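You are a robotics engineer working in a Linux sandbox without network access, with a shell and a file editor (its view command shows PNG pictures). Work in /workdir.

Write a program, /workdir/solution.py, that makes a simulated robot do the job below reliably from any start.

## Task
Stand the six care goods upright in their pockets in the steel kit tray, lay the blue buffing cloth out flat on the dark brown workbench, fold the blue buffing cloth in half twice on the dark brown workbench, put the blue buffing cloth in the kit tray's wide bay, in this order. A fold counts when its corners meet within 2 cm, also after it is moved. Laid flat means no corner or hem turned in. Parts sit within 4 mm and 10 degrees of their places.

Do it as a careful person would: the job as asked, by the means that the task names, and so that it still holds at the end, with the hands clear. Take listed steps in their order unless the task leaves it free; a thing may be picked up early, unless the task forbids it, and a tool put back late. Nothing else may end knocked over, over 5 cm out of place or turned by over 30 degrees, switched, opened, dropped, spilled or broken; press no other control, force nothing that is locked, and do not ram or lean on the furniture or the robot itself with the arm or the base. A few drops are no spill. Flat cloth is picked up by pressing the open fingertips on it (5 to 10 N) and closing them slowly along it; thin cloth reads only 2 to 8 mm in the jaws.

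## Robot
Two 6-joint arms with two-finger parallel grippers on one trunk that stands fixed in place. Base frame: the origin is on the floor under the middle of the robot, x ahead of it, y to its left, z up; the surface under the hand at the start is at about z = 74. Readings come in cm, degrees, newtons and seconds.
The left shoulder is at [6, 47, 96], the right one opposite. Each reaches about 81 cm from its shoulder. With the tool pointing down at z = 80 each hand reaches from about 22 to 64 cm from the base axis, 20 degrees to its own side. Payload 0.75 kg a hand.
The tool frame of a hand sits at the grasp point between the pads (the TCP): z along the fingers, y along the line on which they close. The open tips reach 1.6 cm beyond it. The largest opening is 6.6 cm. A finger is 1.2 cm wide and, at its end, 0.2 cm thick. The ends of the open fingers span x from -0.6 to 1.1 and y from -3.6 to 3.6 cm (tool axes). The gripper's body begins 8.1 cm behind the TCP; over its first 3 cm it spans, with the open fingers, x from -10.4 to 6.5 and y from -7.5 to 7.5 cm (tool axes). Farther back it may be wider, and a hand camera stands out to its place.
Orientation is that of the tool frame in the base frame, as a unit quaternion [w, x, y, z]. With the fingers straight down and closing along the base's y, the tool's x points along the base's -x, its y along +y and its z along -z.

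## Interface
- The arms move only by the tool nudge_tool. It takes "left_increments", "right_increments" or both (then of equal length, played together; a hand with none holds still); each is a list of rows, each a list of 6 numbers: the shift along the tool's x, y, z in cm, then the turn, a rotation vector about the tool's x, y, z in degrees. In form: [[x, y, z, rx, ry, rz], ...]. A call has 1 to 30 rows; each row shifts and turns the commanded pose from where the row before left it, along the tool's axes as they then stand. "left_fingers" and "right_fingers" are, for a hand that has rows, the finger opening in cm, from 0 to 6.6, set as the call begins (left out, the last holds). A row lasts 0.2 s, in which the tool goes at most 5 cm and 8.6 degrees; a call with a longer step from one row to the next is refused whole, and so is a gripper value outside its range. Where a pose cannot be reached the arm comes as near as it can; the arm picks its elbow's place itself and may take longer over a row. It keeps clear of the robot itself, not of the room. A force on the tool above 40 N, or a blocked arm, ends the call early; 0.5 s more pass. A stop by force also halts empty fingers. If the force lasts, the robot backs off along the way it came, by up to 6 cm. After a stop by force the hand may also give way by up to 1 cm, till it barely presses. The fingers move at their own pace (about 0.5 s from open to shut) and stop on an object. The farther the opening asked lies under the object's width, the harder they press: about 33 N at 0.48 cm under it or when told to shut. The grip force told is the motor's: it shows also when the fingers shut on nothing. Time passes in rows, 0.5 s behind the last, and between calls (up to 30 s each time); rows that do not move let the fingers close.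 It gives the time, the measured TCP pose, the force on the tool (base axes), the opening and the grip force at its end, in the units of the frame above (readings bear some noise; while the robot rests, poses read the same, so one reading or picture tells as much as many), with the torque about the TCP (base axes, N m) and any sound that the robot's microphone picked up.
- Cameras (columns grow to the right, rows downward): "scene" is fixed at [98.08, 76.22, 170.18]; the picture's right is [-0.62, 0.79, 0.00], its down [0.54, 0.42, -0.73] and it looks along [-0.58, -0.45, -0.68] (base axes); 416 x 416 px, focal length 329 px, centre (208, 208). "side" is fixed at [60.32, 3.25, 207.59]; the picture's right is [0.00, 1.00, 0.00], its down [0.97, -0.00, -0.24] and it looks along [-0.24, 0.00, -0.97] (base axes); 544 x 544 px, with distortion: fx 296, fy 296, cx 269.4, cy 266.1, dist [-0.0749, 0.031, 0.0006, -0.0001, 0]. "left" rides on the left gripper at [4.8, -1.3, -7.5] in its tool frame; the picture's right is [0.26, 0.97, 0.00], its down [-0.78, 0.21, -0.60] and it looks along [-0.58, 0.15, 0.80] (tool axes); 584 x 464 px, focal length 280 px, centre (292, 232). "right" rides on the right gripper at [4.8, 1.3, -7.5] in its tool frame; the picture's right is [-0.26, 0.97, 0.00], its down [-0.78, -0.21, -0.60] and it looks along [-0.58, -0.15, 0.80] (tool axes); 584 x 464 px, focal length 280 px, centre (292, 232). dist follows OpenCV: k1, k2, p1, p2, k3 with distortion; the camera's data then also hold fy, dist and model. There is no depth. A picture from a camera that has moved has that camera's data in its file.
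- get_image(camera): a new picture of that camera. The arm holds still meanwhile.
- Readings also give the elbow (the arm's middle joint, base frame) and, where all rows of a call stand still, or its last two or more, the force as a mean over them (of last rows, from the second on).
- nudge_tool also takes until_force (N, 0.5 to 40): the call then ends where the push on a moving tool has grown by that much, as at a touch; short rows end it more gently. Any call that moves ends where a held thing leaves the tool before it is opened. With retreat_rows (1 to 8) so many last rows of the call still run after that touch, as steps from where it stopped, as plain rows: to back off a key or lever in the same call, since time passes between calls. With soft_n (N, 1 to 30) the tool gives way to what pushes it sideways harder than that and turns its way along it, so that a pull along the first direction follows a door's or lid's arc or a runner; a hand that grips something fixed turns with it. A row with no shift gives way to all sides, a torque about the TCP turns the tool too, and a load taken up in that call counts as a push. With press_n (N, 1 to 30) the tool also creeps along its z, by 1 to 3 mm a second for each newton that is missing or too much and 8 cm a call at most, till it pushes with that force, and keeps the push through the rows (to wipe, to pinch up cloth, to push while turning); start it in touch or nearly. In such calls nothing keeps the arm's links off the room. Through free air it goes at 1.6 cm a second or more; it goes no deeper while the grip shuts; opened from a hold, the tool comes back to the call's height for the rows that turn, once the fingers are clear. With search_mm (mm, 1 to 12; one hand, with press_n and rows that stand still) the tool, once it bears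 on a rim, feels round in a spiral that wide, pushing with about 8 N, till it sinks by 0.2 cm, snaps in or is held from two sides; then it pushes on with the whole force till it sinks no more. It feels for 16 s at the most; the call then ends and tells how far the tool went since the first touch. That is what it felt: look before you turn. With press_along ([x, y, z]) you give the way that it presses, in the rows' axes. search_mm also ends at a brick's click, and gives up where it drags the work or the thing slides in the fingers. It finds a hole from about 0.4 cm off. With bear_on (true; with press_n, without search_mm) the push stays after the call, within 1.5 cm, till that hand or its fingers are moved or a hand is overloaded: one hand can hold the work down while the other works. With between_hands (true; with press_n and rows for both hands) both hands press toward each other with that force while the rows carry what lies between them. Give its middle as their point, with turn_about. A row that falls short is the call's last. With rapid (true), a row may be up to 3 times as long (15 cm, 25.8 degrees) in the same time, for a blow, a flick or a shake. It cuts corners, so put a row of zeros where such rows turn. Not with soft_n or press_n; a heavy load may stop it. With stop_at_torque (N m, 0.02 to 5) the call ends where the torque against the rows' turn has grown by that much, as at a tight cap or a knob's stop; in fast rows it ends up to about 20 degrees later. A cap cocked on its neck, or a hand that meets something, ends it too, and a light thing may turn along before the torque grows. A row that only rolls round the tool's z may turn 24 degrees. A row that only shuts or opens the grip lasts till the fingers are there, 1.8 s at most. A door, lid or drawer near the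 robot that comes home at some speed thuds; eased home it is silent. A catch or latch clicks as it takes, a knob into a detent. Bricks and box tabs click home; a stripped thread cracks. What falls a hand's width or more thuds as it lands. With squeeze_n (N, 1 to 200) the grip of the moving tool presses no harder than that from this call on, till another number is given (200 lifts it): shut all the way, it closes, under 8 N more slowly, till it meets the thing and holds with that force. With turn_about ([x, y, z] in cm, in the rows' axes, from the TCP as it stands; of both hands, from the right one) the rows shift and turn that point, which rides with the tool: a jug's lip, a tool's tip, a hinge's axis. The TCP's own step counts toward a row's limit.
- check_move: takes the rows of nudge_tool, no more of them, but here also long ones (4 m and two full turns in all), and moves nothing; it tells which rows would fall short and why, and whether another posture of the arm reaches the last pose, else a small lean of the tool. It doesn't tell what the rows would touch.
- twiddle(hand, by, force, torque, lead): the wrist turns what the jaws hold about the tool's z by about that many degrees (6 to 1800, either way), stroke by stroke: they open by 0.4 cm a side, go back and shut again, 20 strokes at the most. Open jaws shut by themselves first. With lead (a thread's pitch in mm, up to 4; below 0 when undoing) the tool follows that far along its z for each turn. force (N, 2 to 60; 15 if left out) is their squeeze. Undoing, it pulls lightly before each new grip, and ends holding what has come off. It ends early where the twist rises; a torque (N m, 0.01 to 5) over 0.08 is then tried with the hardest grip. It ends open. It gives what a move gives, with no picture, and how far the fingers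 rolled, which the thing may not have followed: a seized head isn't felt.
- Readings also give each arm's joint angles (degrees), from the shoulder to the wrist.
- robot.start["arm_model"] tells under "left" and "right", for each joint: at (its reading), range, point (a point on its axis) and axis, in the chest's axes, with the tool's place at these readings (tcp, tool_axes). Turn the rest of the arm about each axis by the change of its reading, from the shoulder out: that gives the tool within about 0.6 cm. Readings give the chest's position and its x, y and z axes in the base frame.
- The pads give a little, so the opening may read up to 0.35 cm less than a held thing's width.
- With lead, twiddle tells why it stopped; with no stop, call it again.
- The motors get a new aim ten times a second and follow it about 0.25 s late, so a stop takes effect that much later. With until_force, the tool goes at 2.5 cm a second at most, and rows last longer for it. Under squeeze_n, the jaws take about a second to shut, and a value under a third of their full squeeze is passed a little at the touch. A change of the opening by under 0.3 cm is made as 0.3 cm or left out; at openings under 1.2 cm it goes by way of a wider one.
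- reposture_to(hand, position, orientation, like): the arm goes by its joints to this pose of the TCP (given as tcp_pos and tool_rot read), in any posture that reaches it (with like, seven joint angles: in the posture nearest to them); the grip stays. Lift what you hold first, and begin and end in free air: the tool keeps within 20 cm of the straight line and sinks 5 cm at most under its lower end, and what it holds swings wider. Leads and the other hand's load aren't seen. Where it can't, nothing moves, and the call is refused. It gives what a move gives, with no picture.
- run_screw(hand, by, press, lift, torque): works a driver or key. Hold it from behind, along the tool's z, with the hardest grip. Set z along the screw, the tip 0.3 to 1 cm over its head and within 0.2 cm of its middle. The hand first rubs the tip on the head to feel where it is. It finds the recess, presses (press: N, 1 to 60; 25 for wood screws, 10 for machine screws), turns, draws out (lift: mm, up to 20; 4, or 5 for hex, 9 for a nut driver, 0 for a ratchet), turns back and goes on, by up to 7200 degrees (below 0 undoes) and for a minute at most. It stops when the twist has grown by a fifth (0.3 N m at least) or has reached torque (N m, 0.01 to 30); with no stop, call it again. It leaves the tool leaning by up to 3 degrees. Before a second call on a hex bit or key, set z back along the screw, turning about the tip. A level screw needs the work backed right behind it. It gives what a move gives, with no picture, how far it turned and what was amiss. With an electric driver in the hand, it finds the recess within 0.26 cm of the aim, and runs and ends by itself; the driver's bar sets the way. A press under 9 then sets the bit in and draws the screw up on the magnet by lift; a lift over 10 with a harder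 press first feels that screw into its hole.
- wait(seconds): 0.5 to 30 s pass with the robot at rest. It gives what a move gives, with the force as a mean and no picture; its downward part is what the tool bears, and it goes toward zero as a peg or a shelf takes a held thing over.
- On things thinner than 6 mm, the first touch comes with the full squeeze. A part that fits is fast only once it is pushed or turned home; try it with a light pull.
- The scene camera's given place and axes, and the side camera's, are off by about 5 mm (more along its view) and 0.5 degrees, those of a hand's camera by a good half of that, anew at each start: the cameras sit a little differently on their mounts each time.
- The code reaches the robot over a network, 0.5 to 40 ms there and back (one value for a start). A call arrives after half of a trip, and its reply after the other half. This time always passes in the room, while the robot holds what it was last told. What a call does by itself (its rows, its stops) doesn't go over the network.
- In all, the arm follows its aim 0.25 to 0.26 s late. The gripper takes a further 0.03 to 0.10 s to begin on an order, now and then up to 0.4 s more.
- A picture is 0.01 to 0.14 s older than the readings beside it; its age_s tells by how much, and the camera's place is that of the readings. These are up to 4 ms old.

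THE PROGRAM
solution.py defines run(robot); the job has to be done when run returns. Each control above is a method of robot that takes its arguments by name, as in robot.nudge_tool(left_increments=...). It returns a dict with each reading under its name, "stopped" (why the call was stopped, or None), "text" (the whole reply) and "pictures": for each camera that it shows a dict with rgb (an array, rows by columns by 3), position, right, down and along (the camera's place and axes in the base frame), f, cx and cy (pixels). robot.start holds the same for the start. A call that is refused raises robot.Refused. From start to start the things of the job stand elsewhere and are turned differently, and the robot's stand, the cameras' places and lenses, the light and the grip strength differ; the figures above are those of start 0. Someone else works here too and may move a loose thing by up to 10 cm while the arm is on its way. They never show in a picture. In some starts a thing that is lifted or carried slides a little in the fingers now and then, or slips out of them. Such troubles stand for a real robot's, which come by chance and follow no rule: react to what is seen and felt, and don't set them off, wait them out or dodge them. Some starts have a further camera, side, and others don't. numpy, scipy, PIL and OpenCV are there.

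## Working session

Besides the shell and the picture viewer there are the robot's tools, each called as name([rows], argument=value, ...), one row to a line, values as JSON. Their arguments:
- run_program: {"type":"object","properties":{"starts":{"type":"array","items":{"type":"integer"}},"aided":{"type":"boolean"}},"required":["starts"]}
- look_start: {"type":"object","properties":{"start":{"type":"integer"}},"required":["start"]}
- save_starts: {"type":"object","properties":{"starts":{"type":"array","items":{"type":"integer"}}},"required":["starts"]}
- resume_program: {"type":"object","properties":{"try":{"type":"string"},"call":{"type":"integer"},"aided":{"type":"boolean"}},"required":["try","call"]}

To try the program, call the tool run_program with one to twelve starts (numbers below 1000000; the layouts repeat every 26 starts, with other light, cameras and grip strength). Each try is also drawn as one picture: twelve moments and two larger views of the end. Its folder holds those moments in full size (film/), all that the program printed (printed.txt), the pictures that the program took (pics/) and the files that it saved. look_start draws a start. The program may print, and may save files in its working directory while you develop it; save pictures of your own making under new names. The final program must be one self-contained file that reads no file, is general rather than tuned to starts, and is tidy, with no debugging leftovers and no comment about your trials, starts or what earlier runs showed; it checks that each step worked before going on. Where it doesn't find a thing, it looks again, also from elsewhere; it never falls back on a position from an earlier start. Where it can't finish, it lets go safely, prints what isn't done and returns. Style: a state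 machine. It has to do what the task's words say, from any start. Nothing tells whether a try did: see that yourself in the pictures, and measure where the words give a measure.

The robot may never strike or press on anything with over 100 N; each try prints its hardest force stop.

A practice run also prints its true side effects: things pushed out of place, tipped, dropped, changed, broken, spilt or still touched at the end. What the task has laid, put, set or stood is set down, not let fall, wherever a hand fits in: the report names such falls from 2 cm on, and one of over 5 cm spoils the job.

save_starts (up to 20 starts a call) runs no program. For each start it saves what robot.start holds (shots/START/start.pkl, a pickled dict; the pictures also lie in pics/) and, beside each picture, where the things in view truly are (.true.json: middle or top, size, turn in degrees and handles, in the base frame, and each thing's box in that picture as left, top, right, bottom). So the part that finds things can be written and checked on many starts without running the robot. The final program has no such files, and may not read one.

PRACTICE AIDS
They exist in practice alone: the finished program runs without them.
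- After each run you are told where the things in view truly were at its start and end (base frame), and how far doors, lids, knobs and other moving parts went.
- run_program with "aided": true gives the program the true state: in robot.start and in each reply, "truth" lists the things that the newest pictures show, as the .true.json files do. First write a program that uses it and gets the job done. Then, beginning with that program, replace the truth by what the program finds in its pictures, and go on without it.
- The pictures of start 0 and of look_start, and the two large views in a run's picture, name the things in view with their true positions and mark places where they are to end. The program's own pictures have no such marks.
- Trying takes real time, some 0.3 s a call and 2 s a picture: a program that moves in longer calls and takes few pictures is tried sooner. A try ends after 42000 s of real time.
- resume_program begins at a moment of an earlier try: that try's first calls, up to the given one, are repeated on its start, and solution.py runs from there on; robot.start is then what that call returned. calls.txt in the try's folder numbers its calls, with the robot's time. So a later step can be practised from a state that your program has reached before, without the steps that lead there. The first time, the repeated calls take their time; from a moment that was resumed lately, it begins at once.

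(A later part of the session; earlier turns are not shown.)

```bash
cd /workdir && ls && wc -l src/*.py && cat opts.txt && cat mk.sh && ls exp | tail -30 && ls -d *_start* 2>/dev/null | tail -5; ls tries 2>/dev/null | tail -5
```

```text
allsim.sh
an.py
av.py
bak
bay.py
bv.py
cl.sh
curl.py
cv.py
cz.py
cz2.py
cz3.py
dg.py
dry.py
ed.py
exp
f1.py
fit1.py
fit2.py
fit3.py
fit4.py
fl.py
flats.py
lay.py
look.sh
mk.sh
mkstate.py
mont.py
mouth.py
multi.sh
mv.py
o.sh
off.py
ofl.py
opts.txt
out.txt
pdiag.py
pics
plan_test.py
runs
sc.py
sc2.py
sh.py
shots
show.sh
sidecrop.py
sim.py
sm.sh
solution.py
src
ss.py
st.py
start0
strip.py
sv.py
t.py
t1.py
t2.py
t3.py
t4.py
t5.py
t6.py
t_17.py
t_c.py
t_g.py
t_h.py
t_p.py
t_w.py
tl.py
tsheet.py
tv.py
two.py
v
variants.txt
wv.py
z.py
zm.py
zv.py
   187 src/a_base.py
   188 src/b_cam.py
   373 src/c_arm.py
   297 src/d_tray.py
    36 src/dev.py
    86 src/dev2.py
   143 src/dev3.py
   239 src/e_goods.py
   359 src/f_plan.py
   229 src/g_sheet.py
   460 src/h_hold.py
   345 src/i_lay.py
   420 src/j_job.py
   383 src/k_cloth.py
  3745 total
goods=1,gate=0,again=1,real=4000
#!/bin/bash
cat "$@" > solution.py; python3 -c "import ast;ast.parse(open('solution.py').read())"
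f4.py
f5.py
f6.py
f7.py
f8.py
f9.py
g1.py
g_hold_old.py
h1.py
h2.py
h3.py
k1.py
p1.py
p2.py
q1.py
q2.py
q3.py
r1.py
r2.py
r3.py
r4.py
r5.py
r6.py
s1.py
t1.py
t2.py
u1.py
v1.py
w1.py
x1.py
```

```bash
cd /workdir && cat src/k_cloth.py
```

```text
CLOTH_STEPS = ["lay the cloth out flat", "fold it in half", "fold it in half again", "put it in the wide bay"]


class ClothJob(Machine):
    """Goes through the cloth's steps, looking at it after each. `done` counts those that hold; a spoilt one sets it back."""

    def __init__(self, job):
        super().__init__()
        self.job, self.body, self.world = job, job.body, job.world
        self.left, self.right = self.arms = job.body.arms
        self.hands = Hands(job.body, job.calibration)
        self.lookouts, self.sheet, self.done, self.holds, self.last_held = [], None, 0, [None], None
        self.expected = CLOTH_POINTS[::8, ::8][self.world.to_cloth[::8, ::8] < 2]
        self.open_side = self.open_end = np.zeros(3)
        self.missed = False

    # looking

    def find_lookouts(self):
        """Joints at which either hand looks down on the bench from high above, each with the view that it would have."""
        for arm in self.arms:
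            for x, y, yaw, lean in itertools.product(range(26, 60, 8), range(-25, 66, 10), (0, -90), (0, 18)):
                q = arm.joints_for(Pose((x, y * arm.sign, 106), pointing_down(yaw * arm.sign, lean)), np.zeros(6))
                if q is not None:
                    self.lookouts.append((arm, q, self.hands.outlook(arm, q)))

    def survey(self, wanted):
        """Look from above until the wanted points and the cloth's whole outline are charted. Returns the views."""
        sheet, views = Sheet(self.world), []
        for _ in range(12):
            groups = [wanted] if sheet.outline is None else [wanted, sheet.outline[::8], sheet.unseen()[::4]]
            points = np.vstack(groups)
            lacking = lambda shown: over(1, shown / 0.013)
            before = lacking(on_chart(sheet.sharpness, points))
            gains = [over(before, lacking(sharpness(view, points))).sum() * (1 - norm(arm.tool.p - view.pose.p) / 200)
                     for arm, _, view in self.lookouts]
            if max(gains) < (0.5 if len(sheet.unseen()) else 2 + 0.02 * len(wanted)):
                break
            arm, q, _ = self.lookouts[int(np.argmax(gains))]
            self.body.park(self.body.other(arm))
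            self.body.rise(arm)
            self.body.travel(arm, q, fingers=OPEN)
            views.append(self.body.look(arm))
            sheet.add(views[-1])
        self.sheet = sheet
        return views

    def chart_bench(self):
        """Find the cloth, and where the bench has room for it."""
        if not self.lookouts:
            self.find_lookouts()
        self.job.locate_tray()
        wanted = box_points(np.arange(20, 74, 2.5), np.arange(-58, max(self.world.tray.p[1], 20) + 15 * self.attempts["search"], 2.5), (BENCH,))
        views = self.survey(wanted)
        if self.sheet.outline is None:
            if not self.attempt("search", 3):
                return None
            return self.chart_bench
        self.world.chart_rim(views)
        self.world.chart_room(views, self.sheet.mask > 0)
        return self.decide

    def inspect(self):
        self.survey(self.expected)
        return self.chart_bench if self.sheet.outline is None else self.decide

    def close_up(self, view, height):
        """The cloth as a single view shows it."""
        sheet = Sheet(self.world, [view], height)
        if sheet.outline is None:
            raise Trouble("the cloth does not lie where it was seen")
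        return sheet

    def lies_as(self, size, limits, corner=None):
        """Whether the cloth fills a rectangle of that size, within limits on how it strays."""
        strays = self.sheet.strays(size, corner or self.sheet.corner)
        P('  shape', self.sheet.rectangle()[1], np.round(strays, 2))
        return (strays < limits).all()

    def decide(self):
        """Go on from the last step whose result the bench shows."""
        self.expected = CLOTH_POINTS[::8, ::8][self.sheet.depth[::8, ::8] > -1]
        CLOTH('decide')
        SHOW(self)
        if self.done == 2 and self.lies_as(vec(WIDTH / 2, LENGTH), (1.5, 1.5, 2.8)) and self.creased_evenly():
            return self.fold_again
        if self.done == 3 and self.lies_as(vec(WIDTH / 2, LENGTH / 2), (1.8, 2.0, 2.5)):
            return self.stow
        self.done = 0
        if self.lies_as(vec(WIDTH, LENGTH), (1.4, 2.8, 1.3), self.sheet.hems_meet):
            return self.groom
        return self.pull if self.open_end.any() else self.lay_again()

    def creased_evenly(self):
        """Whether the strip's crease lies on the cloth's middle line at both ends, so that its layers are equally wide."""
        frame = self.sheet.rectangle()[0]
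        far = np.sign(frame.R[:, 0] @ self.open_side)
        return all([self.sheet.creased_on_line(self.sheet.corner(-far, left)[0], far * frame.R[:, 0], -left * frame.R[:, 1]) for left in (-1, 1)])

    def expect(self, lay, depth, length):
        self.expected = lay.frame.apply(box_points(*[np.arange(-size / 2, size / 2, 2.0) for size in (depth, length)], (0,)))

    def make_room(self, state):
        """The hands cannot go on where the cloth lies: begin again with `state`, and shun that place."""
        P('TROUBLE cramped', self.sheet.rectangle()[0].p)
        self.world.cramped.append(self.sheet.rectangle()[0].p)
        self.done = 0
        return state

    # laying it flat

    def take(self, carry, marks, sight):
        """Pinch the cloth with each hand in turn, after it has sighted it round a mark. Returns the carry as it is held."""
        pinches = {}
        order = sorted(zip(carry.pinches, marks), key=lambda pair: norm(pair[0].arm.tool.p - pair[0].point))
        self.body.park(self.body.other(order[0][0].arm))
        for pinch, mark in order:
            inward = (carry.middle if carry.behind is None else carry.behind) - pinch.point
            pinches[pinch.arm] = self.hands.pinch(pinch.shifted(sight(self.sheet, pinch, mark)), inward)
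        return Carry([pinches[arm] for arm in carry.arms], carry.behind)

    def spread(self):
        """Take the cloth by a long hem if one shows, else by its far ends, and lay it out.

        The same hold would leave the same flaws, so it changes from round to round."""
        if not self.attempt("spread", 120):
            return None
        world, sheet = self.world, self.sheet
        share, last = sheet.area / (LENGTH * WIDTH), self.holds[-1]
        doubtful = 6.5 if share > 0.62 else {"ends": 6.5, "hem": 3}.get(last, 5) if share > 0.36 else 0
        doubtful *= self.holds[-5:] != ["hem"] * 5
        hems = [entry for entry in long_hems(sheet, None if last in ("corner", "ends") else self.last_held)
                if entry[0] < doubtful + 4 * (share > 0.85)][:3]
        P('SPREAD area %.2f' % share, [(round(d, 1), a[:2].round(), b[:2].round()) for d, a, b in hems[:3]])
        drawn_out = last == "corner" or last != "ends" and norm(np.subtract(*far_ends(sheet))) > 42
        if not hems and not drawn_out:
            return self.pull
        plans = (plan_spreading(world, self.arms, sheet, ends, True, turned) for turned in (False, True) for _, *ends in hems)
        plan = next(filter(None, plans), None)
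        hold = "ends" if plan is None else "over" if plan.turned else "again" if share > 0.88 else "hem"
        if hems and plan is None:
            self.make_room(None)
        plan = plan or plan_spreading(world, self.arms, sheet, far_ends(sheet), False)
        return self.make_room(self.pull) if plan is None else self.lay_out(plan, hold)

    def turn_over(self):
        """Lay the cloth with its other face up. What curls downward tucks under at each landing; turned up, it opens."""
        if not self.attempt("spread", 120):
            return None
        plans = (plan_spreading(self.world, self.arms, self.sheet, ends, True, True) for doubt, *ends in long_hems(self.sheet, None)[:3] if doubt < 9)
        plan = next(filter(None, plans), None)
        return self.spread if plan is None else self.lay_out(plan, "over")

    def lay_out(self, plan, hold):
        """Take the cloth in both hands, stretch it and lay it down trailing."""
        hands, lay = self.hands, plan.lay
        P(' plan', plan.ends[0][:2], plan.ends[1][:2], [(p.point[:2], round(p.yaw), p.lean) for p in plan.carry.pinches], 'lay', lay.frame.p[:2], round(heading(lay.frame.R[:, 0])), lay.way, 'hang', lay.hang, 'cost %.1f' % lay.cost, hold)
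        carry = self.take(plan.carry, plan.ends, hands.sight)
        self.open_side = np.zeros(3)
        self.expect(lay, lay.hang + 2, plan.most + 3)
        hands.carry(carry, lay.lifting(carry, plan.least))
        span = hands.stretch(carry, 1.2 if plan.most - plan.least < 10 else 2.2, plan.most)
        self.holds.append(hold)
        self.last_held = lay.frame.apply((lay.end, 0, 0))
        *lowering, landing = lay.lowering(carry, span)
        if hold == "over":
            hands.carry(carry, lowering + [landing + vec(0, 0, 0.8, 0, 0)], 2.0)
        else:
            hands.carry(carry, lowering, 2.0)
            hands.iron(lay.ironing(carry, span))
        hands.let_go(carry, 4.5)
        return self.inspect

    def pull(self):
        """Take the cloth by a corner, to draw it out."""
        if not self.attempt("pull", 50):
            return None
        sheet = self.sheet
        middle = sheet.outline.mean(0)
        places = sorted(sheet.true_corners(), key=lambda place: (middle - place) @ (self.open_side + self.open_end))
        self.open_side = self.open_end = np.zeros(3)
        found = Drawing(self.world, self.arms).hold_for(sheet, places + far_ends(sheet) + [middle])
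        if found is None:
            raise Trouble("neither hand reaches the cloth")
        place, carry = found
        P('PULL', place[:2], carry.arms[0].side, round(carry.pinches[0].yaw))
        return self.draw_out(self.take(carry, [place], self.hands.sight))

    def draw_out(self, carry):
        """Lay the cloth that hangs from one hand out long on the open bench."""
        hands, lay = self.hands, Drawing(self.world, self.arms).lay_for(carry)
        if lay is None:
            raise Trouble("there is no room to draw the cloth out")
        self.expect(lay, 48, 24)
        hands.carry(carry, high_lifting(carry, lay))
        self.holds.append("corner")
        hands.carry(carry, lay.lowering(carry, 0)[:-1], 2.0)
        hands.iron(lay.ironing(carry, 0))
        hands.let_go(carry, 4.5)
        return self.inspect

    def groom(self):
        """Look closely at each corner, to see that none is turned in."""
        frame = self.sheet.rectangle()[0]
        for arm, far in itertools.product(sorted(self.arms, key=lambda arm: norm(arm.tool.p - frame.p)), (1, -1)):
            corner, ways = self.sheet.hems_meet(far, arm.sign)[0], -(frame.R[:, :2] * (far, arm.sign)).T
            view, shift = self.hands.glance(self.sheet, arm, corner, ways[0], -ways[1])
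            corner, missing = self.close_up(view, 0.15).turned_in(corner + shift, ways)
            P('  corner', arm.side, far, 'missing %.2f' % missing); LOG[-1].update(tag='set', at=corner + 3 * unit(ways.sum(0)), note='%.1f' % missing)
            if missing > 1.38:
                return self.lay_again()
        CLOTH('groomed')
        self.done, self.holds = 1, [None]
        return self.fold_once

    def lay_again(self):
        """A flaw that outlasts several layings is tucked under, and opens only with the cloth turned over."""
        return self.turn_over if self.holds[-3:] == ["again"] * 3 and self.sheet.area > 0.88 * LENGTH * WIDTH else self.spread

    # folding it and putting it away

    def fold_once(self):
        """Lift the cloth by the middles of its short hems, so that its halves hang together, and lay it down as a strip.

        The half that ends beneath also makes the crease's loop, so it gets a little more of the width."""
        if not self.attempt("first fold", 25):
            return None
        plan = plan_first_fold(self.world, self.arms, self.sheet)
        if plan is None:
            return self.make_room(self.spread)
        middles, carry, lay = plan
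        P('FOLD1', [(p.point[:2], round(p.yaw), p.lean) for p in carry.pinches], 'lay', lay.frame.p[:2], round(heading(lay.frame.R[:, 0])), lay.way, 'cost %.1f' % lay.cost)
        carry = self.take(carry, middles, functools.partial(self.hands.sight_line, aside=-0.45 * lay.way))
        self.expect(lay, WIDTH / 2 + 3, LENGTH + 3)
        self.hands.carry(carry, lay.lifting(carry, carry.station[4]))
        span = self.hands.stretch(carry, 1.2, carry.station[4] + 2.5)
        self.hands.carry(carry, lay.lowering(carry, span), 2.0)
        self.hands.let_go(carry, 3.0)
        self.done = 2
        self.last_held = lay.frame.apply((lay.end, 0, 0))
        self.open_side = -lay.way * lay.frame.R[:, 0]
        return self.inspect

    def fold_again(self):
        """Take the strip's right end by its faces and turn it over onto the left end."""
        if not self.attempt("second fold", 40):
            return None
        sheet, arm = self.sheet, self.right
        frame = sheet.rectangle()[0]
        far = np.sign(frame.R[:, 0] @ self.open_side)
        side, corners = far * frame.R[:, 0], [sheet.corner(far, left)[0] for left in (-1, 1)]
        grip = plan_second_fold(self.world, arm, corners, side)
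        if grip is None:
            return self.make_room(self.spread)
        P('FOLD2', corners[0][:2], corners[1][:2], grip.facing, grip.askew, grip.stroke.lean)
        target = corners[1], -grip.inward, side
        view, shift = self.hands.glance(sheet, arm, *target)
        LOG[-1]['tag'] = 'before'
        before = Sheet(self.world, [view], 0.35)
        layers = before.layer_corners(*target)
        if norm(np.subtract(*layers)) > 1.8 or before.flap_at(layers[-1], *target[1:]):
            self.done = 0
            return self.spread
        grip = self.hands.take_by_faces(sheet, grip, 0.12)
        self.done, self.open_end = 0, grip.inward
        self.hands.lay_down(arm, *folding_over(grip, corners[1] + shift))
        self.expected = self.expected[(self.expected - frame.p) @ grip.inward > -2]
        after = Sheet(self.world, [self.hands.look_from(arm, view.q)], 0.6)
        layers += after.layer_corners(*target)
        LOG[-1]['tag'] = 'after'
        P('FOLD2 gap %.1f' % spatial.distance.pdist(layers).max(), 'over %.1f' % ((layers[3] - layers[1]) @ grip.inward))
        CLOTH('free', grip)
        if spatial.distance.pdist(layers).max() < V.get('gap2', 2.1) and not after.flap_at(layers[-1], *target[1:]):
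            self.done = 3
        return self.inspect

    def open_corner(self):
        """The folded cloth's open corner, the direction from its open end inward, and that toward its open side."""
        frame = self.sheet.rectangle()[0]
        far, left = np.sign(frame.R[:, 0] @ self.open_side), np.sign(frame.R[:, 1] @ self.open_end)
        return self.sheet.corner(far, left)[0], -left * frame.R[:, 1], far * frame.R[:, 0]

    def stow(self):
        """Take the folded cloth by its faces near its open corner and lay it in the bay."""
        if not self.attempt("stow", 60):
            return None
        body, hands, arm = self.body, self.hands, self.left
        self.job.locate_tray()
        found = plan_stowing_cloth(self.world, self.arms, *self.open_corner(), (5.9, 5.5, 5.1)[self.attempts["stow"] % 3])
        if found is None or self.attempts["stow"] % 4 == 0 and self.missed:
            self.missed = False
            return self.drag
        grip, plan = found
        P('STOW', grip.corner[:2], grip.facing, grip.askew, grip.stroker.side, grip.stroke.lean, 'chi', np.cross(grip.side, grip.inward)[2])
        self.missed = True
        grip = hands.take_by_faces(self.sheet, grip, 0.335)
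        self.missed, self.done = False, 0
        body.move(arm, plan.carrying, 2.5, free=False)
        body.wait(1.0)
        P('  opening', arm.opening)
        CLOTH('hang')
        hands.lay_down(arm, plan.laying, plan.leaving)
        CLOTH('down')
        self.open_side, self.open_end = (about_z(plan.spin) @ way for way in (self.open_side, self.open_end))
        return self.check_bay

    def drag(self):
        """Slide the folded cloth over the bench to where the hands have room to take it."""
        pinches = plan_dragging(self.world, self.arms, *self.open_corner())
        if pinches is None:
            return self.make_room(self.pull)
        first, last = pinches[0], pinches[-1]
        P('DRAG', first.arm.side, first.point[:2], last.point[:2], round(last.yaw - first.yaw))
        self.body.park(self.body.other(first.arm))
        self.hands.set_down_on(first, OPEN)
        self.hands.stroke(pinches, 4)
        spin = about_z(last.yaw - first.yaw)
        self.open_side, self.open_end = spin @ self.open_side, spin @ self.open_end
        self.expected = last.point + (self.expected - first.point) @ spin.T
        return self.inspect

    def check_bay(self):
        """The job is done if the cloth lies within the bay with its corners together."""
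        self.job.locate_tray()
        tray = self.world.tray
        points = tray.apply(box_points(BAY + np.linspace(-10, 10, 7), np.linspace(-12, 12, 7), (FLOOR,)))
        self.expected = points
        self.sheet = Sheet(self.world, [self.hands.look_from(self.left, self.hands.overlook(self.left, points, 87))], 1.2)
        LOG[-1]['tag'] = 'bay'
        CLOTH('FINAL')
        if self.sheet.outline is None:
            return self.inspect
        beyond = np.abs(tray.local(self.sheet.outline)[:, :2] - (BAY, 0)) - (BAY - STRIP_EDGE, TRAY_HALF[1])
        layers = self.sheet.layer_corners(*self.open_corner())
        P('BAY beyond', beyond.max(0), 'gap %.1f' % norm(np.subtract(*layers)))
        EXTRA(self, self.open_corner()[0] + UP)
        neat = norm(np.subtract(*layers)) < 1.8 and not self.sheet.flap_at(layers[-1], *self.open_corner()[1:])
        if beyond.max() < 0.8 and self.lies_as(vec(WIDTH / 2, LENGTH / 2), (2.0, 2.0, 2.5)) and neat and not OPT.get('again'):
            self.done = 4
            return None
        return self.inspect

    # when a step fails

    def recover(self, state):
        if self.attempt("trouble", 60):
            return self.back_off
        return None if state == self.hands.put_back else self.hands.put_back

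    def back_off(self):
        """Lay down what the hands still hold, and look again."""
        body, hands = self.body, self.hands
        holders = [arm for arm in self.arms if hands.holding(arm)]
        pinch = hands.pinches.pop(holders[0], None) if len(holders) == 1 else None
        if pinch and pinch.arm.tool.p[2] > BENCH + 12:
            free = body.other(pinch.arm)
            with contextlib.suppress(Slip):
                body.set_fingers([free], OPEN)
            body.park(free)
            carry = Carry([pinch], pinch.point - vec(0, 20 * pinch.arm.sign, 0))
            carry.station[2] = BENCH + 38
            return self.draw_out(carry)
        hands.put_back()
        return self.inspect

    def undone(self):
        return CLOTH_STEPS[self.done:]


def run(robot):
    goods = Job(robot)
    goods.run(goods.wake)
    cloth_undone = CLOTH_STEPS
    if goods.calibrated(goods.right) and all(thing.pocket is not None for thing in goods.world.things):
        cloth = ClothJob(goods)
        cloth.run(cloth.chart_bench)
        cloth_undone = cloth.undone()
        goods.run(goods.survey)
    goods.run(goods.withdraw)
    undone = goods.undone() + cloth_undone
    print("Not done: %s." % "; ".join(undone) if undone else "The job is done.")
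```

```bash
cd /workdir && cat src/h_hold.py
```

```text
# ---------------------------------------------------------------- holding the cloth

FINGERTIP = vec(0.35, 0, TIP)
JOINT_SOFTNESS = vec(0.16, 0.16, 0.19, 0.5, 0.5, 0.5)
LEANS = np.arange(0.0, 72.0)
SPREAD, SWEEP = 4.0, 1.5


def tips_at(point, R):
    return Pose(point - R @ FINGERTIP, R)


def lean_needed(arm, point, R, axis, reach):
    """The least turn of the tool about `axis` through its tips that brings the wrist within `reach`."""
    back = R @ (arm.model.wrist - FINGERTIP)
    along, angles = axis * (axis @ back), np.radians(LEANS)[:, None]
    wrists = point + along + (back - along) * np.cos(angles) + np.cross(axis, back) * np.sin(angles)
    wrists = arm.base_fault(arm.errors).local(wrists)
    bent = arm.model.posture(wrists)[:, 1] - arm.errors[1] < arm.model.limits[1, 1] - 2.5
    easy = bent & (np.linalg.norm(wrists - arm.shoulder, axis=1) < reach)
    return LEANS[easy.argmax() if easy.any() else -1]


def reaching(arm, point, R):
    """The tool with its tips at the point and axes R, leaning away from its shoulder as far as it has to."""
    axis = np.cross(unit(flat(point - arm.shoulder)), UP)
    return tips_at(point, turn(lean_needed(arm, point, R, axis, 57.0) * axis) @ R)


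@functools.lru_cache(maxsize=None)
def snug_cloud(opening):
    """The gripper's points without the corners of its body's bounds, which its rail and its brackets leave empty."""
    cloud = gripper_cloud(opening)
    return cloud[(np.abs(cloud[:, :2]) < (4.3, 3.1)).any(1)]


@functools.lru_cache(maxsize=None)
def gripper_tree():
    return spatial.cKDTree(gripper_cloud(SPREAD))


def arms_apart(joints):
    """The gap between the arms at the given joint angles."""
    if len(joints) < 2:
        return np.inf
    tools = [arm.tool_at(q) for arm, q in joints.items()]
    limbs = [np.linspace(tool.apply(arm.model.wrist), arm.model.chain(q + arm.errors[:6])[1][2], 7)
             for tool, (arm, q) in zip(tools, joints.items())]
    hands = gripper_tree().query(tools[0].local(tools[1].apply(gripper_cloud(SPREAD))))[0].min()
    forearms = [gripper_tree().query(tool.local(limb))[0].min() - 5.5 for tool, limb in zip(tools, limbs[::-1])]
    return min(hands, *forearms, spatial.distance.cdist(*limbs).min() - 11)


def passage(world, joints, stages, room=0.3, opening=3.0):
    """The arms' joints after they have gone from `joints` through stages of poses, or None if they cannot."""
    joints = dict(joints)
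    for stage in stages:
        for arm, pose in zip(joints, stage):
            path = arm.line([pose], 3.0, seed=joints[arm])
            if path is None or any(q[4] < 10 or abs(q[5]) > 172 for q in path):
                WHY['joints ' + arm.side] += 1
                return None
            if world.gaps(pose.apply(snug_cloud(opening)))[1:].min() < room:
                WHY['room %s %s' % (arm.side, 'walls foam plate bin rags t t t t t t t'.split()[world.gaps(pose.apply(snug_cloud(opening)))[1:].argmin()])] += 1
                return None
            joints[arm] = path[-1]
        if arms_apart(joints) < 1.5:
            WHY['apart'] += 1
            return None
    return joints


class Pinch:
    """How a hand sets its open fingertips on the cloth round a point, with its camera facing `yaw`.

    It leans about the line of its fingertips as far as reach and room ask; `joints` is None where no lean will do.
    A `roll` lets it reach farther, but then only one fingertip bears."""

    def __init__(self, world, arm, point, yaw, eye_distance=18.0, roll=0.0):
        self.world, self.arm, self.point, self.yaw = world, arm, on_bench(point), yaw
        self.level, self.eye_distance, self.roll = pointing_down(yaw), eye_distance, roll
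        axis, roll_axis = (np.cross(way * np.sign(way @ (self.point - arm.shoulder)), UP) for way in self.level.T[:2])
        rolled = turn(roll * roll_axis) @ self.level
        least, self.joints = lean_needed(arm, self.point, rolled, axis, 57.5), None
        for self.lean in [lean for lean in (least, least + 10, least + 20, least + 30) if lean <= 48] + [-5, -12, -24] * int(least == 0):
            R = turn(self.lean * axis) @ rolled
            edge = vec(0.5 * np.clip(-R[2, 0] / 0.15, -1, 1), 0, 0)
            self.tool = Pose(self.point + 0.2 * UP - R @ (FINGERTIP + edge), R)
            self.gap = min(world.gaps(self.tool.apply(snug_cloud(SPREAD)))[1:].min(), self.tool.apply(GRIPPER[-8:])[:, 2].min() - BENCH - 0.8)
            self.joints = arm.joints_for(self.tool, np.zeros(6)) if self.gap > 0.8 else None
            if self.joints is not None:
                break

    def shifted(self, shift):
        return Pinch(self.world, self.arm, self.point + shift, self.yaw, self.eye_distance, self.roll)

    def nudged(self, shift):
        """The shifted pinch if the hand reaches it, else this one."""
        pinch = self.shifted(shift)
        return self if pinch.joints is None else pinch

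    def sideways(self, way):
        """The direction in which the fingers close, as far as it goes that way."""
        closing = self.level[:, 1]
        return closing * np.clip(1.5 * closing @ unit(way), -1, 1)

    def pressing(self, force):
        """Joints at which the fingertips bear down with about that force."""
        return self.joints - 0.46 * force * JOINT_SOFTNESS * self.arm.model.jacobian(self.joints)[1][2]

    def lookout_joints(self):
        """Joints above the pinch at which the camera looks at its place, or None."""
        tool = Pose(self.point - self.tool.R @ self.arm.mount.apply(self.eye_distance * unit((0, -0.4, 1))), self.tool.R)
        for height in (8, 11, 14):
            tool = tool.shifted(over(BENCH + height, tool.apply(FINGERTIP)[2]) * UP)
            if self.world.gaps(tool.apply(gripper_cloud(OPEN))).min() > 1.0:
                return self.arm.joints_for(tool, self.joints)
        return None

    def cost(self):
        """How awkward the pinch is; infinite where the hand does not reach or fit, with some reach to spare."""
        if self.joints is None or abs(self.joints[5]) > 165 or self.joints[4] < 12 or self.lookout_joints is None \
                or self.shifted(1.8 * unit(flat(self.point - self.arm.shoulder))).joints is None:
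            return np.inf
        return (self.lean / 25) ** 2 + 0.6 * over(2.5, self.gap) + over(abs(self.joints[5]), 90) / 60


class Carry:
    """One or two hands that carry the cloth together, to stations: their middle's x, y and z, their turn and their span.

    A single hand leads the cloth away from a point `behind` it."""

    def __init__(self, pinches, behind=None):
        self.pinches, self.arms = pinches, [pinch.arm for pinch in pinches]
        self.behind = behind
        self.middle = np.mean([pinch.point for pinch in pinches], axis=0)
        self.line = pinches[0].point - (pinches[-1].point if behind is None else behind)
        self.station = vec(*self.middle[:2], BENCH + 2.2, 0, norm(pinches[0].point - pinches[-1].point))

    def tips(self, station):
        return [station[:3] + about_z(station[3]) @ unit(pinch.point - self.middle) * station[4] / 2 for pinch in self.pinches]

    def stages(self, stations, step=4.0):
        """The tools' poses on the way through the stations."""
        fine = [self.station]
        for end in stations:
            change = np.abs(end - fine[-1])
            fine += list(np.linspace(fine[-1], end, int(max(norm(change[:3]), change[3] / 3, change[4] / 2) / step) + 2)[1:])
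        return [[reaching(pinch.arm, tip, about_z(station[3]) @ pinch.level) for pinch, tip in zip(self.pinches, self.tips(station))]
                for station in fine[1:]]

    def passable(self, world, stations):
        return passage(world, {pinch.arm: pinch.joints for pinch in self.pinches}, self.stages(stations, 6.0)) is not None


@dataclasses.dataclass
class FaceGrip:
    """How a hand takes all the layers of a folded cloth near an open corner, `inset` from its `side` and `depth` inside its hem.

    A stroke raises the end into an arch. The hand then lies over, slides its lower finger in under the arch and shuts."""

    world: World
    arm: Arm
    stroker: Arm
    corner: np.ndarray
    inward: np.ndarray
    side: np.ndarray
    inset: float
    depth: float
    gathered: float
    facing: float
    askew: float

    ROLL, GAPE = 60.0, 6.0

    def __post_init__(self):
        self.hem = self.corner - self.inset * self.side
        self.way = about_z(self.askew * np.cross(self.side, self.inward)[2]) @ self.inward
        self.level, self.axis = pointing_down(heading(self.way) + self.facing), np.cross(self.way, UP)

    def stroke(self):
        deep = (1.4 + OPEN / 2 * abs(self.way @ self.side)) / (self.way @ self.inward)
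        return Pinch(self.world, self.stroker, self.hem + deep * self.way, heading(self.way) + 180 * (self.stroker is not self.arm), 20.0)

    def shifted(self, shift):
        return dataclasses.replace(self, corner=self.corner + shift)

    def pose(self, point, roll, spin=0.0):
        """The tool with its tips at a point, lying over by `roll` and turned about the vertical by `spin`."""
        return reaching(self.arm, point, about_z(spin) @ turn(roll * self.axis) @ self.level)

    def lower_tip(self, depth, height):
        """The open tool lying over with its lower fingertip so far inside the hem and above the bench."""
        R = turn(self.ROLL * self.axis) @ self.level
        return Pose(self.hem + depth * self.way + height * UP - R @ (FINGERTIP - vec(0, np.sign(R[2, 1]) * self.GAPE / 2, 0)), R)

    def tip_of(self, tool):
        """How far inside the hem and above the bench the open tool's lower fingertip is."""
        tip = tool.apply(FINGERTIP - vec(0, np.sign(tool.R[2, 1]) * self.GAPE / 2, 0)) - self.hem
        return vec(tip @ self.way, tip[2])

    def lying_over(self):
        return [self.pose(self.hem - 3 * self.way + 5 * UP, 0.5 * self.ROLL), self.lower_tip(-2.2, 1.5), self.lower_tip(-1.6, 0.5)]

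    def shut(self):
        return tips_at(self.hem + self.depth * self.way + 1.1 * UP, turn(48 * self.axis) @ self.level)

    def joints_when_in(self):
        """The joints with the finger under the arch, or None if the hand does not reach or fit on the way there."""
        if not np.isfinite(self.stroke.cost):
            WHY['stroke ' + self.arm.side] += 1
            return None
        poses = [*self.lying_over(), self.lower_tip(-1.1, -0.1), self.lower_tip(self.depth, 0.5)]
        joints = self.arm.joints_for(poses[0], np.zeros(6))
        return None if joints is None else passage(self.world, {self.arm: joints}, [[pose] for pose in poses], 1.0)


class Hands:
    """What the hands do with the cloth."""

    def __init__(self, body, calibration):
        self.body, self.calibration = body, calibration
        self.taken_at, self.pinches, self.blanks = {}, {}, {}

    def outlook(self, arm, joints):
        """The view that the open hand would have at these joints."""
        if arm not in self.blanks:
            self.body.set_fingers([arm], OPEN, squeeze_n=200)
            self.blanks[arm] = self.body.look(arm)
        view = copy.copy(self.blanks[arm])
        view.pose = arm.camera_at(joints)[0]
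        return view

    def overlook(self, arm, points, clear=82.0):
        """Joints from which a hand sees all the points as well as it can."""
        aims = points.mean(0) + box_points((-4, 0, 4), (-4, 0, 4), (0,))[::2]
        options = [q for aim in aims for q in arm.viewpoints(aim, (22, 27, 33, 40), clear)]
        if not options:
            raise Trouble("the %s hand cannot see the cloth" % arm.side)
        return max(options, key=lambda q: np.log(sharpness(self.outlook(arm, q), points) + 1e-4).sum())

    def look_from(self, arm, joints):
        self.body.rise(arm, 82)
        self.body.travel(arm, joints, 86, OPEN)
        return self.body.look(arm)

    def look_for(self, sheet, arm, joints, point, radius):
        """Look from these joints. Returns the view and how far from its charted place it shows the cloth round a point."""
        view = self.look_from(arm, joints)
        shift = sheet.offset(view, point, radius)
        if shift is None:
            raise Trouble("the cloth does not lie as it was seen")
        return view, shift

    def glance(self, sheet, arm, corner, inward, side):
        """The same from above a folded cloth's corner."""
        steps = np.arange(-2.5, 9, 1.4)
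        self.body.park(self.body.other(arm))
        joints = self.overlook(arm, corner + box_points(steps, steps, (0,))[:, :2] @ np.array([inward, -side]))
        return self.look_for(sheet, arm, joints, corner, 6.0)

    def sight(self, sheet, pinch, point):
        """From above a pinch, see how far from its charted place the cloth round a point lies."""
        return self.look_for(sheet, pinch.arm, pinch.lookout_joints, point, 6.0)[1]

    def sight_line(self, sheet, pinch, hem, aside):
        """The same for a pinch that is to be so far aside from the middle of the flat cloth's short hem, by the white line there."""
        view, shift = self.look_for(sheet, pinch.arm, pinch.lookout_joints, hem, 17.0)
        across = sheet.rectangle()[0].R[:, 0]
        line = white_line(view, pinch.point + shift + 0.7 * unit(pinch.point - hem), across)
        return shift + across * (aside if line is None else line - sheet.middle_line(0) + aside)

    def press(self, pinch, opening, force):
        """Set the fingertips down on the cloth; on the bench, that also tells how high they truly are."""
        body, arm = self.body, pinch.arm
        if pinch.joints is None:
            raise Trouble("the %s hand does not reach the cloth" % arm.side)
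        body.move(arm, [pinch.tool.shifted(4 * UP), pinch.tool.shifted(1.2 * UP)], 2.5, opening)
        body.settle([arm], 0.22)
        self.slide([pinch], None, force)
        P('  pressed', arm.side, 'lean', pinch.lean, (arm.tool.p - pinch.tool.p).round(1), 'F', arm.force[2])
        if pinch.world.level_at(pinch.point) == BENCH:
            self.calibration.touch(arm, arm.tool.p[2] - pinch.tool.p[2] - 0.1)

    def slide(self, pinches, opening, force):
        """Set the fingers' opening while the hands go on to pinches close by, bearing down."""
        paths = {pinch.arm: np.linspace(pinch.arm.goal, pinch.pressing(force), 5)[1:] for pinch in pinches}
        self.body.follow(paths, opening, free=False, squeeze_n=60)

    def pinch(self, pinch, inward):
        """Press the open fingertips on the cloth, draw the outer one to the inner one and lift a little. Returns the pinch then.

        The closing fingers push the soft arm aside. It lifts from where it then is, since springing back would pleat the cloth."""
        body, arm = self.body, pinch.arm
        for force, least in ((7, 0.16), (9, 0.12)):
            self.press(pinch, SPREAD, force)
            shut = pinch.nudged(pinch.sideways(inward) * SPREAD / 2)
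            self.taken_at[arm] = shut.tool
            with contextlib.suppress(Slip):
                self.slide([shut], 0.0, force)
            P('  aside', flat(arm.tool.p - shut.tool.p)[:2], (arm.tool.p - shut.tool.p)[2].round(2))
            shut = shut.nudged(flat(arm.tool.p - shut.tool.p))
            with contextlib.suppress(Slip):
                body.follow({arm: [shut.pressing(4)] + (arm.line([shut.tool.shifted(2 * UP)], 1.0, seed=shut.joints) or [])}, 0.0, free=False)
            P('  pinched', arm.side, arm.opening, flat(arm.tool.p - shut.tool.p)[:2])
            if self.holding(arm, least):
                self.pinches[arm] = shut
                return shut
        raise Trouble("the %s hand does not get hold of the cloth" % arm.side)

    def arch(self, grip):
        """Gather the end into an arch that is high enough to stand by itself."""
        body, arm = self.body, grip.stroker
        self.press(grip.stroke, OPEN, 5.5)
        with contextlib.suppress(Slip):
            body.follow({arm: [arm.goal] * 2}, grip.gathered, free=False, squeeze_n=200)
        with contextlib.suppress(Slip):
            body.move(arm, [grip.stroke.tool.shifted(1.3 * UP)], 1.0, grip.gathered + 0.5, free=False)
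        body.move(arm, [grip.stroke.tool.shifted(3.5 * UP)], 1.5, OPEN, free=False)

    def smooth(self, pinch):
        """Press the fingertips astride an arch and part them, so that it lies flat again."""
        self.set_down_on(pinch, 2.5)
        self.body.follow({pinch.arm: [pinch.arm.goal] * 3}, OPEN, free=False)
        self.body.move(pinch.arm, [pinch.tool.shifted(4 * UP)], 1.5, free=False)

    def stroke(self, pinches, force):
        """Take a hand that bears on the cloth along through pinches, and lift it."""
        arm, last = pinches[0].arm, pinches[-1].tool
        self.body.follow({arm: [pinch.pressing(force) for pinch in pinches + pinches[-1:]]}, free=False)
        P('  stroke', arm.side, (arm.tool.p - last.p).round(1))
        self.body.move(arm, [last.shifted(2 * UP), last.shifted(5 * UP)], 1.5, free=False)

    def slide_under(self, grip):
        """Feel for the bench with the lower finger, and slide it along the bench in under the arch."""
        body, arm = self.body, grip.arm
        body.settle([arm], 0.2)
        CLOTH('arch', grip)
        body.move(arm, [grip.lower_tip(-1.4, -0.8)], 0.4, free=False)
        floor = grip.tip_of(arm.tool)[1]
        P('  touch', grip.tip_of(arm.tool), arm.force)
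        body.move(arm, [grip.lower_tip(-1.2, floor - 0.25), grip.lower_tip(grip.depth - 1.1, floor - 0.25)], 0.5, free=False)
        P('  slid', grip.tip_of(arm.tool), arm.force)
        lag = np.clip(grip.depth - 1.1 - grip.tip_of(arm.tool)[0], 0, 1.2)
        body.move(arm, [grip.lower_tip(grip.depth - 1.1 + lag, floor - 0.1), grip.lower_tip(grip.depth + lag / 2, floor + 0.6)], 0.5, free=False)
        P('  in', grip.tip_of(arm.tool))

    def shut_on(self, grip, thickness):
        """Lie over, slide in and shut the fingers. If they hold less than that thickness, a layer is left out, and they open again."""
        body, arm = self.body, grip.arm
        body.move(arm, grip.lying_over(), 2.5, grip.GAPE)
        self.slide_under(grip)
        body.follow({arm: arm.line([grip.shut()], 1.0, 3)}, 0.0, free=False)
        CLOTH('shut %.2f' % arm.opening, grip)
        if not thickness < arm.opening < 2.0:
            body.follow({arm: arm.line([grip.lower_tip(grip.depth - 0.5, 0.6)], 1.0, 3)}, grip.GAPE, free=False)
            raise Trouble("the fingers do not hold all the layers")
        self.taken_at[arm], self.pinches[arm] = grip.shut(), None

    def take_by_faces(self, sheet, grip, thickness):
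        """Take a folded cloth's end, each hand after a look of its own, or else leave it smooth. Returns the grip as it then is."""
        body, arm, stroker = self.body, grip.arm, grip.stroker
        own = None if stroker is arm else self.glance(sheet, arm, grip.corner, grip.inward, grip.side)[1]
        body.park(body.other(stroker))
        stroked = grip.shifted(self.sight(sheet, grip.stroke, grip.corner))
        self.arch(stroked)
        grip = stroked if own is None else grip.shifted(own)
        try:
            if own is not None:
                body.park(stroker)
                body.travel(arm, arm.joints_for(grip.lying_over()[0].shifted(5 * UP), np.zeros(6)), 86)
            self.shut_on(grip, thickness)
        except Trouble:
            if arm.tool.p[2] < BENCH + 6:
                body.move(arm, [grip.lower_tip(-2.2, 1.4), grip.lying_over()[0]], 1.0, grip.GAPE, free=False)
            body.park(body.other(stroker))
            self.smooth(stroked.stroke)
            raise
        return grip

    def set_down_on(self, pinch, opening):
        """Come over a pinch and bear lightly on the cloth there with the open fingertips."""
        self.body.rise(pinch.arm, 82)
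        above = (pinch.arm.joints_for(pinch.tool.shifted(height * UP), pinch.joints) for height in (7, 5, 4))
        self.body.travel(pinch.arm, next((q for q in above if q is not None), None), 81, opening)
        self.press(pinch, opening, 4.5)

    def lay_down(self, arm, laying, leaving):
        """Take the cloth through the poses, open the fingers and withdraw."""
        self.body.move(arm, laying, 2.0, free=False)
        if not self.holding(arm):
            raise Trouble("the cloth has left the fingers")
        self.body.follow({arm: arm.line([laying[-1].shifted(0.45 * UP)], 1.0, 2)}, 2.2, free=False)
        self.taken_at.clear()
        self.body.move(arm, leaving, 1.5, free=False)

    def holding(self, arm, least=0.12):
        return arm in self.taken_at and least < arm.opening < 2.0

    def carry(self, carry, stations, step=2.5):
        self.body.move_both(dict(zip(carry.arms, zip(*carry.stages(stations)))), step, free=False)
        carry.station = stations[-1]
        if not all(self.holding(arm) for arm in carry.arms):
            raise Trouble("the cloth has left the fingers")

    def stretch(self, carry, step, most):
        """Part the hands until the cloth between them holds them back; let it come to rest at that span, and return it."""
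        while True:
            span = norm(np.subtract(*[arm.tool.apply(FINGERTIP) for arm in carry.arms]))
            P('  span %.1f lag %.2f' % (span, carry.station[4] - span))
            step = 1.2 if carry.station[4] - span > 0.45 else step
            if carry.station[4] - span > 0.75 or carry.station[4] + step > most:
                break
            self.carry(carry, [carry.station + vec(0, 0, 0, 0, step)])
        self.carry(carry, [vec(*carry.station[:4], span)])
        self.body.wait(1.0)
        return span

    def iron(self, strokes):
        """Land the fingertips and part them under pressure, so that the pinched pleats lie flat again."""
        fitting = [all(pinch.joints is not None for pinch in stroke) for stroke in strokes]
        P('  iron', fitting)
        self.body.move_both({landed.arm: [reaching(landed.arm, landed.point + 1.2 * UP, landed.level) if not fits
                                          else landed.tool.shifted(0.4 * UP)] for (landed, _), fits in zip(strokes, fitting)}, 1.5, free=False)
        for pinches, opening in zip(zip(*itertools.compress(strokes, fitting)), (None, SPREAD + 0.4)):
            self.slide(pinches, opening, 4)

    def let_go(self, carry, opening):
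        """Open the fingers and draw them up and away."""
        self.body.set_fingers(carry.arms, opening)
        self.taken_at.clear()
        paths = {}
        for arm, tip in zip(carry.arms, carry.tips(carry.station)):
            tool, away = arm.tool_at(arm.goal), unit(flat(arm.shoulder - tip))
            paths[arm] = [tool.shifted(3 * UP + away), tool.shifted(10 * UP + 5 * away)]
        self.body.move_both(paths, 1.5, free=False)

    def put_back(self):
        """Lower what the hands hold to where they took it, let go, and rise."""
        body = self.body
        tools = {arm: tool for arm, tool in self.taken_at.items() if self.holding(arm, 0.02)}
        if tools:
            above = lambda arm: tools[arm].shifted(max(arm.tool.p[2] - tools[arm].p[2], 2) * UP)
            far = [arm for arm in tools if norm(flat(arm.tool.p - tools[arm].p)) > 8]
            if far and len(tools) == 1:
                body.rise(far[0], BENCH + 29)
            for stage in (above, lambda arm: tools[arm].shifted(0.8 * UP)):
                goals = {arm: arm.joints_for(stage(arm), np.zeros(6)) for arm in tools}
                if all(q is not None for q in goals.values()):
                    count = max(len(arm.sweep(q)) for arm, q in goals.items())
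                    body.follow({arm: np.linspace(arm.goal, q, 2 * count + 1)[1:] for arm, q in goals.items()}, free=False)
        body.set_fingers(body.arms, SPREAD, squeeze_n=200)
        self.taken_at.clear()
        for arm in body.arms:
            body.rise(arm)
```

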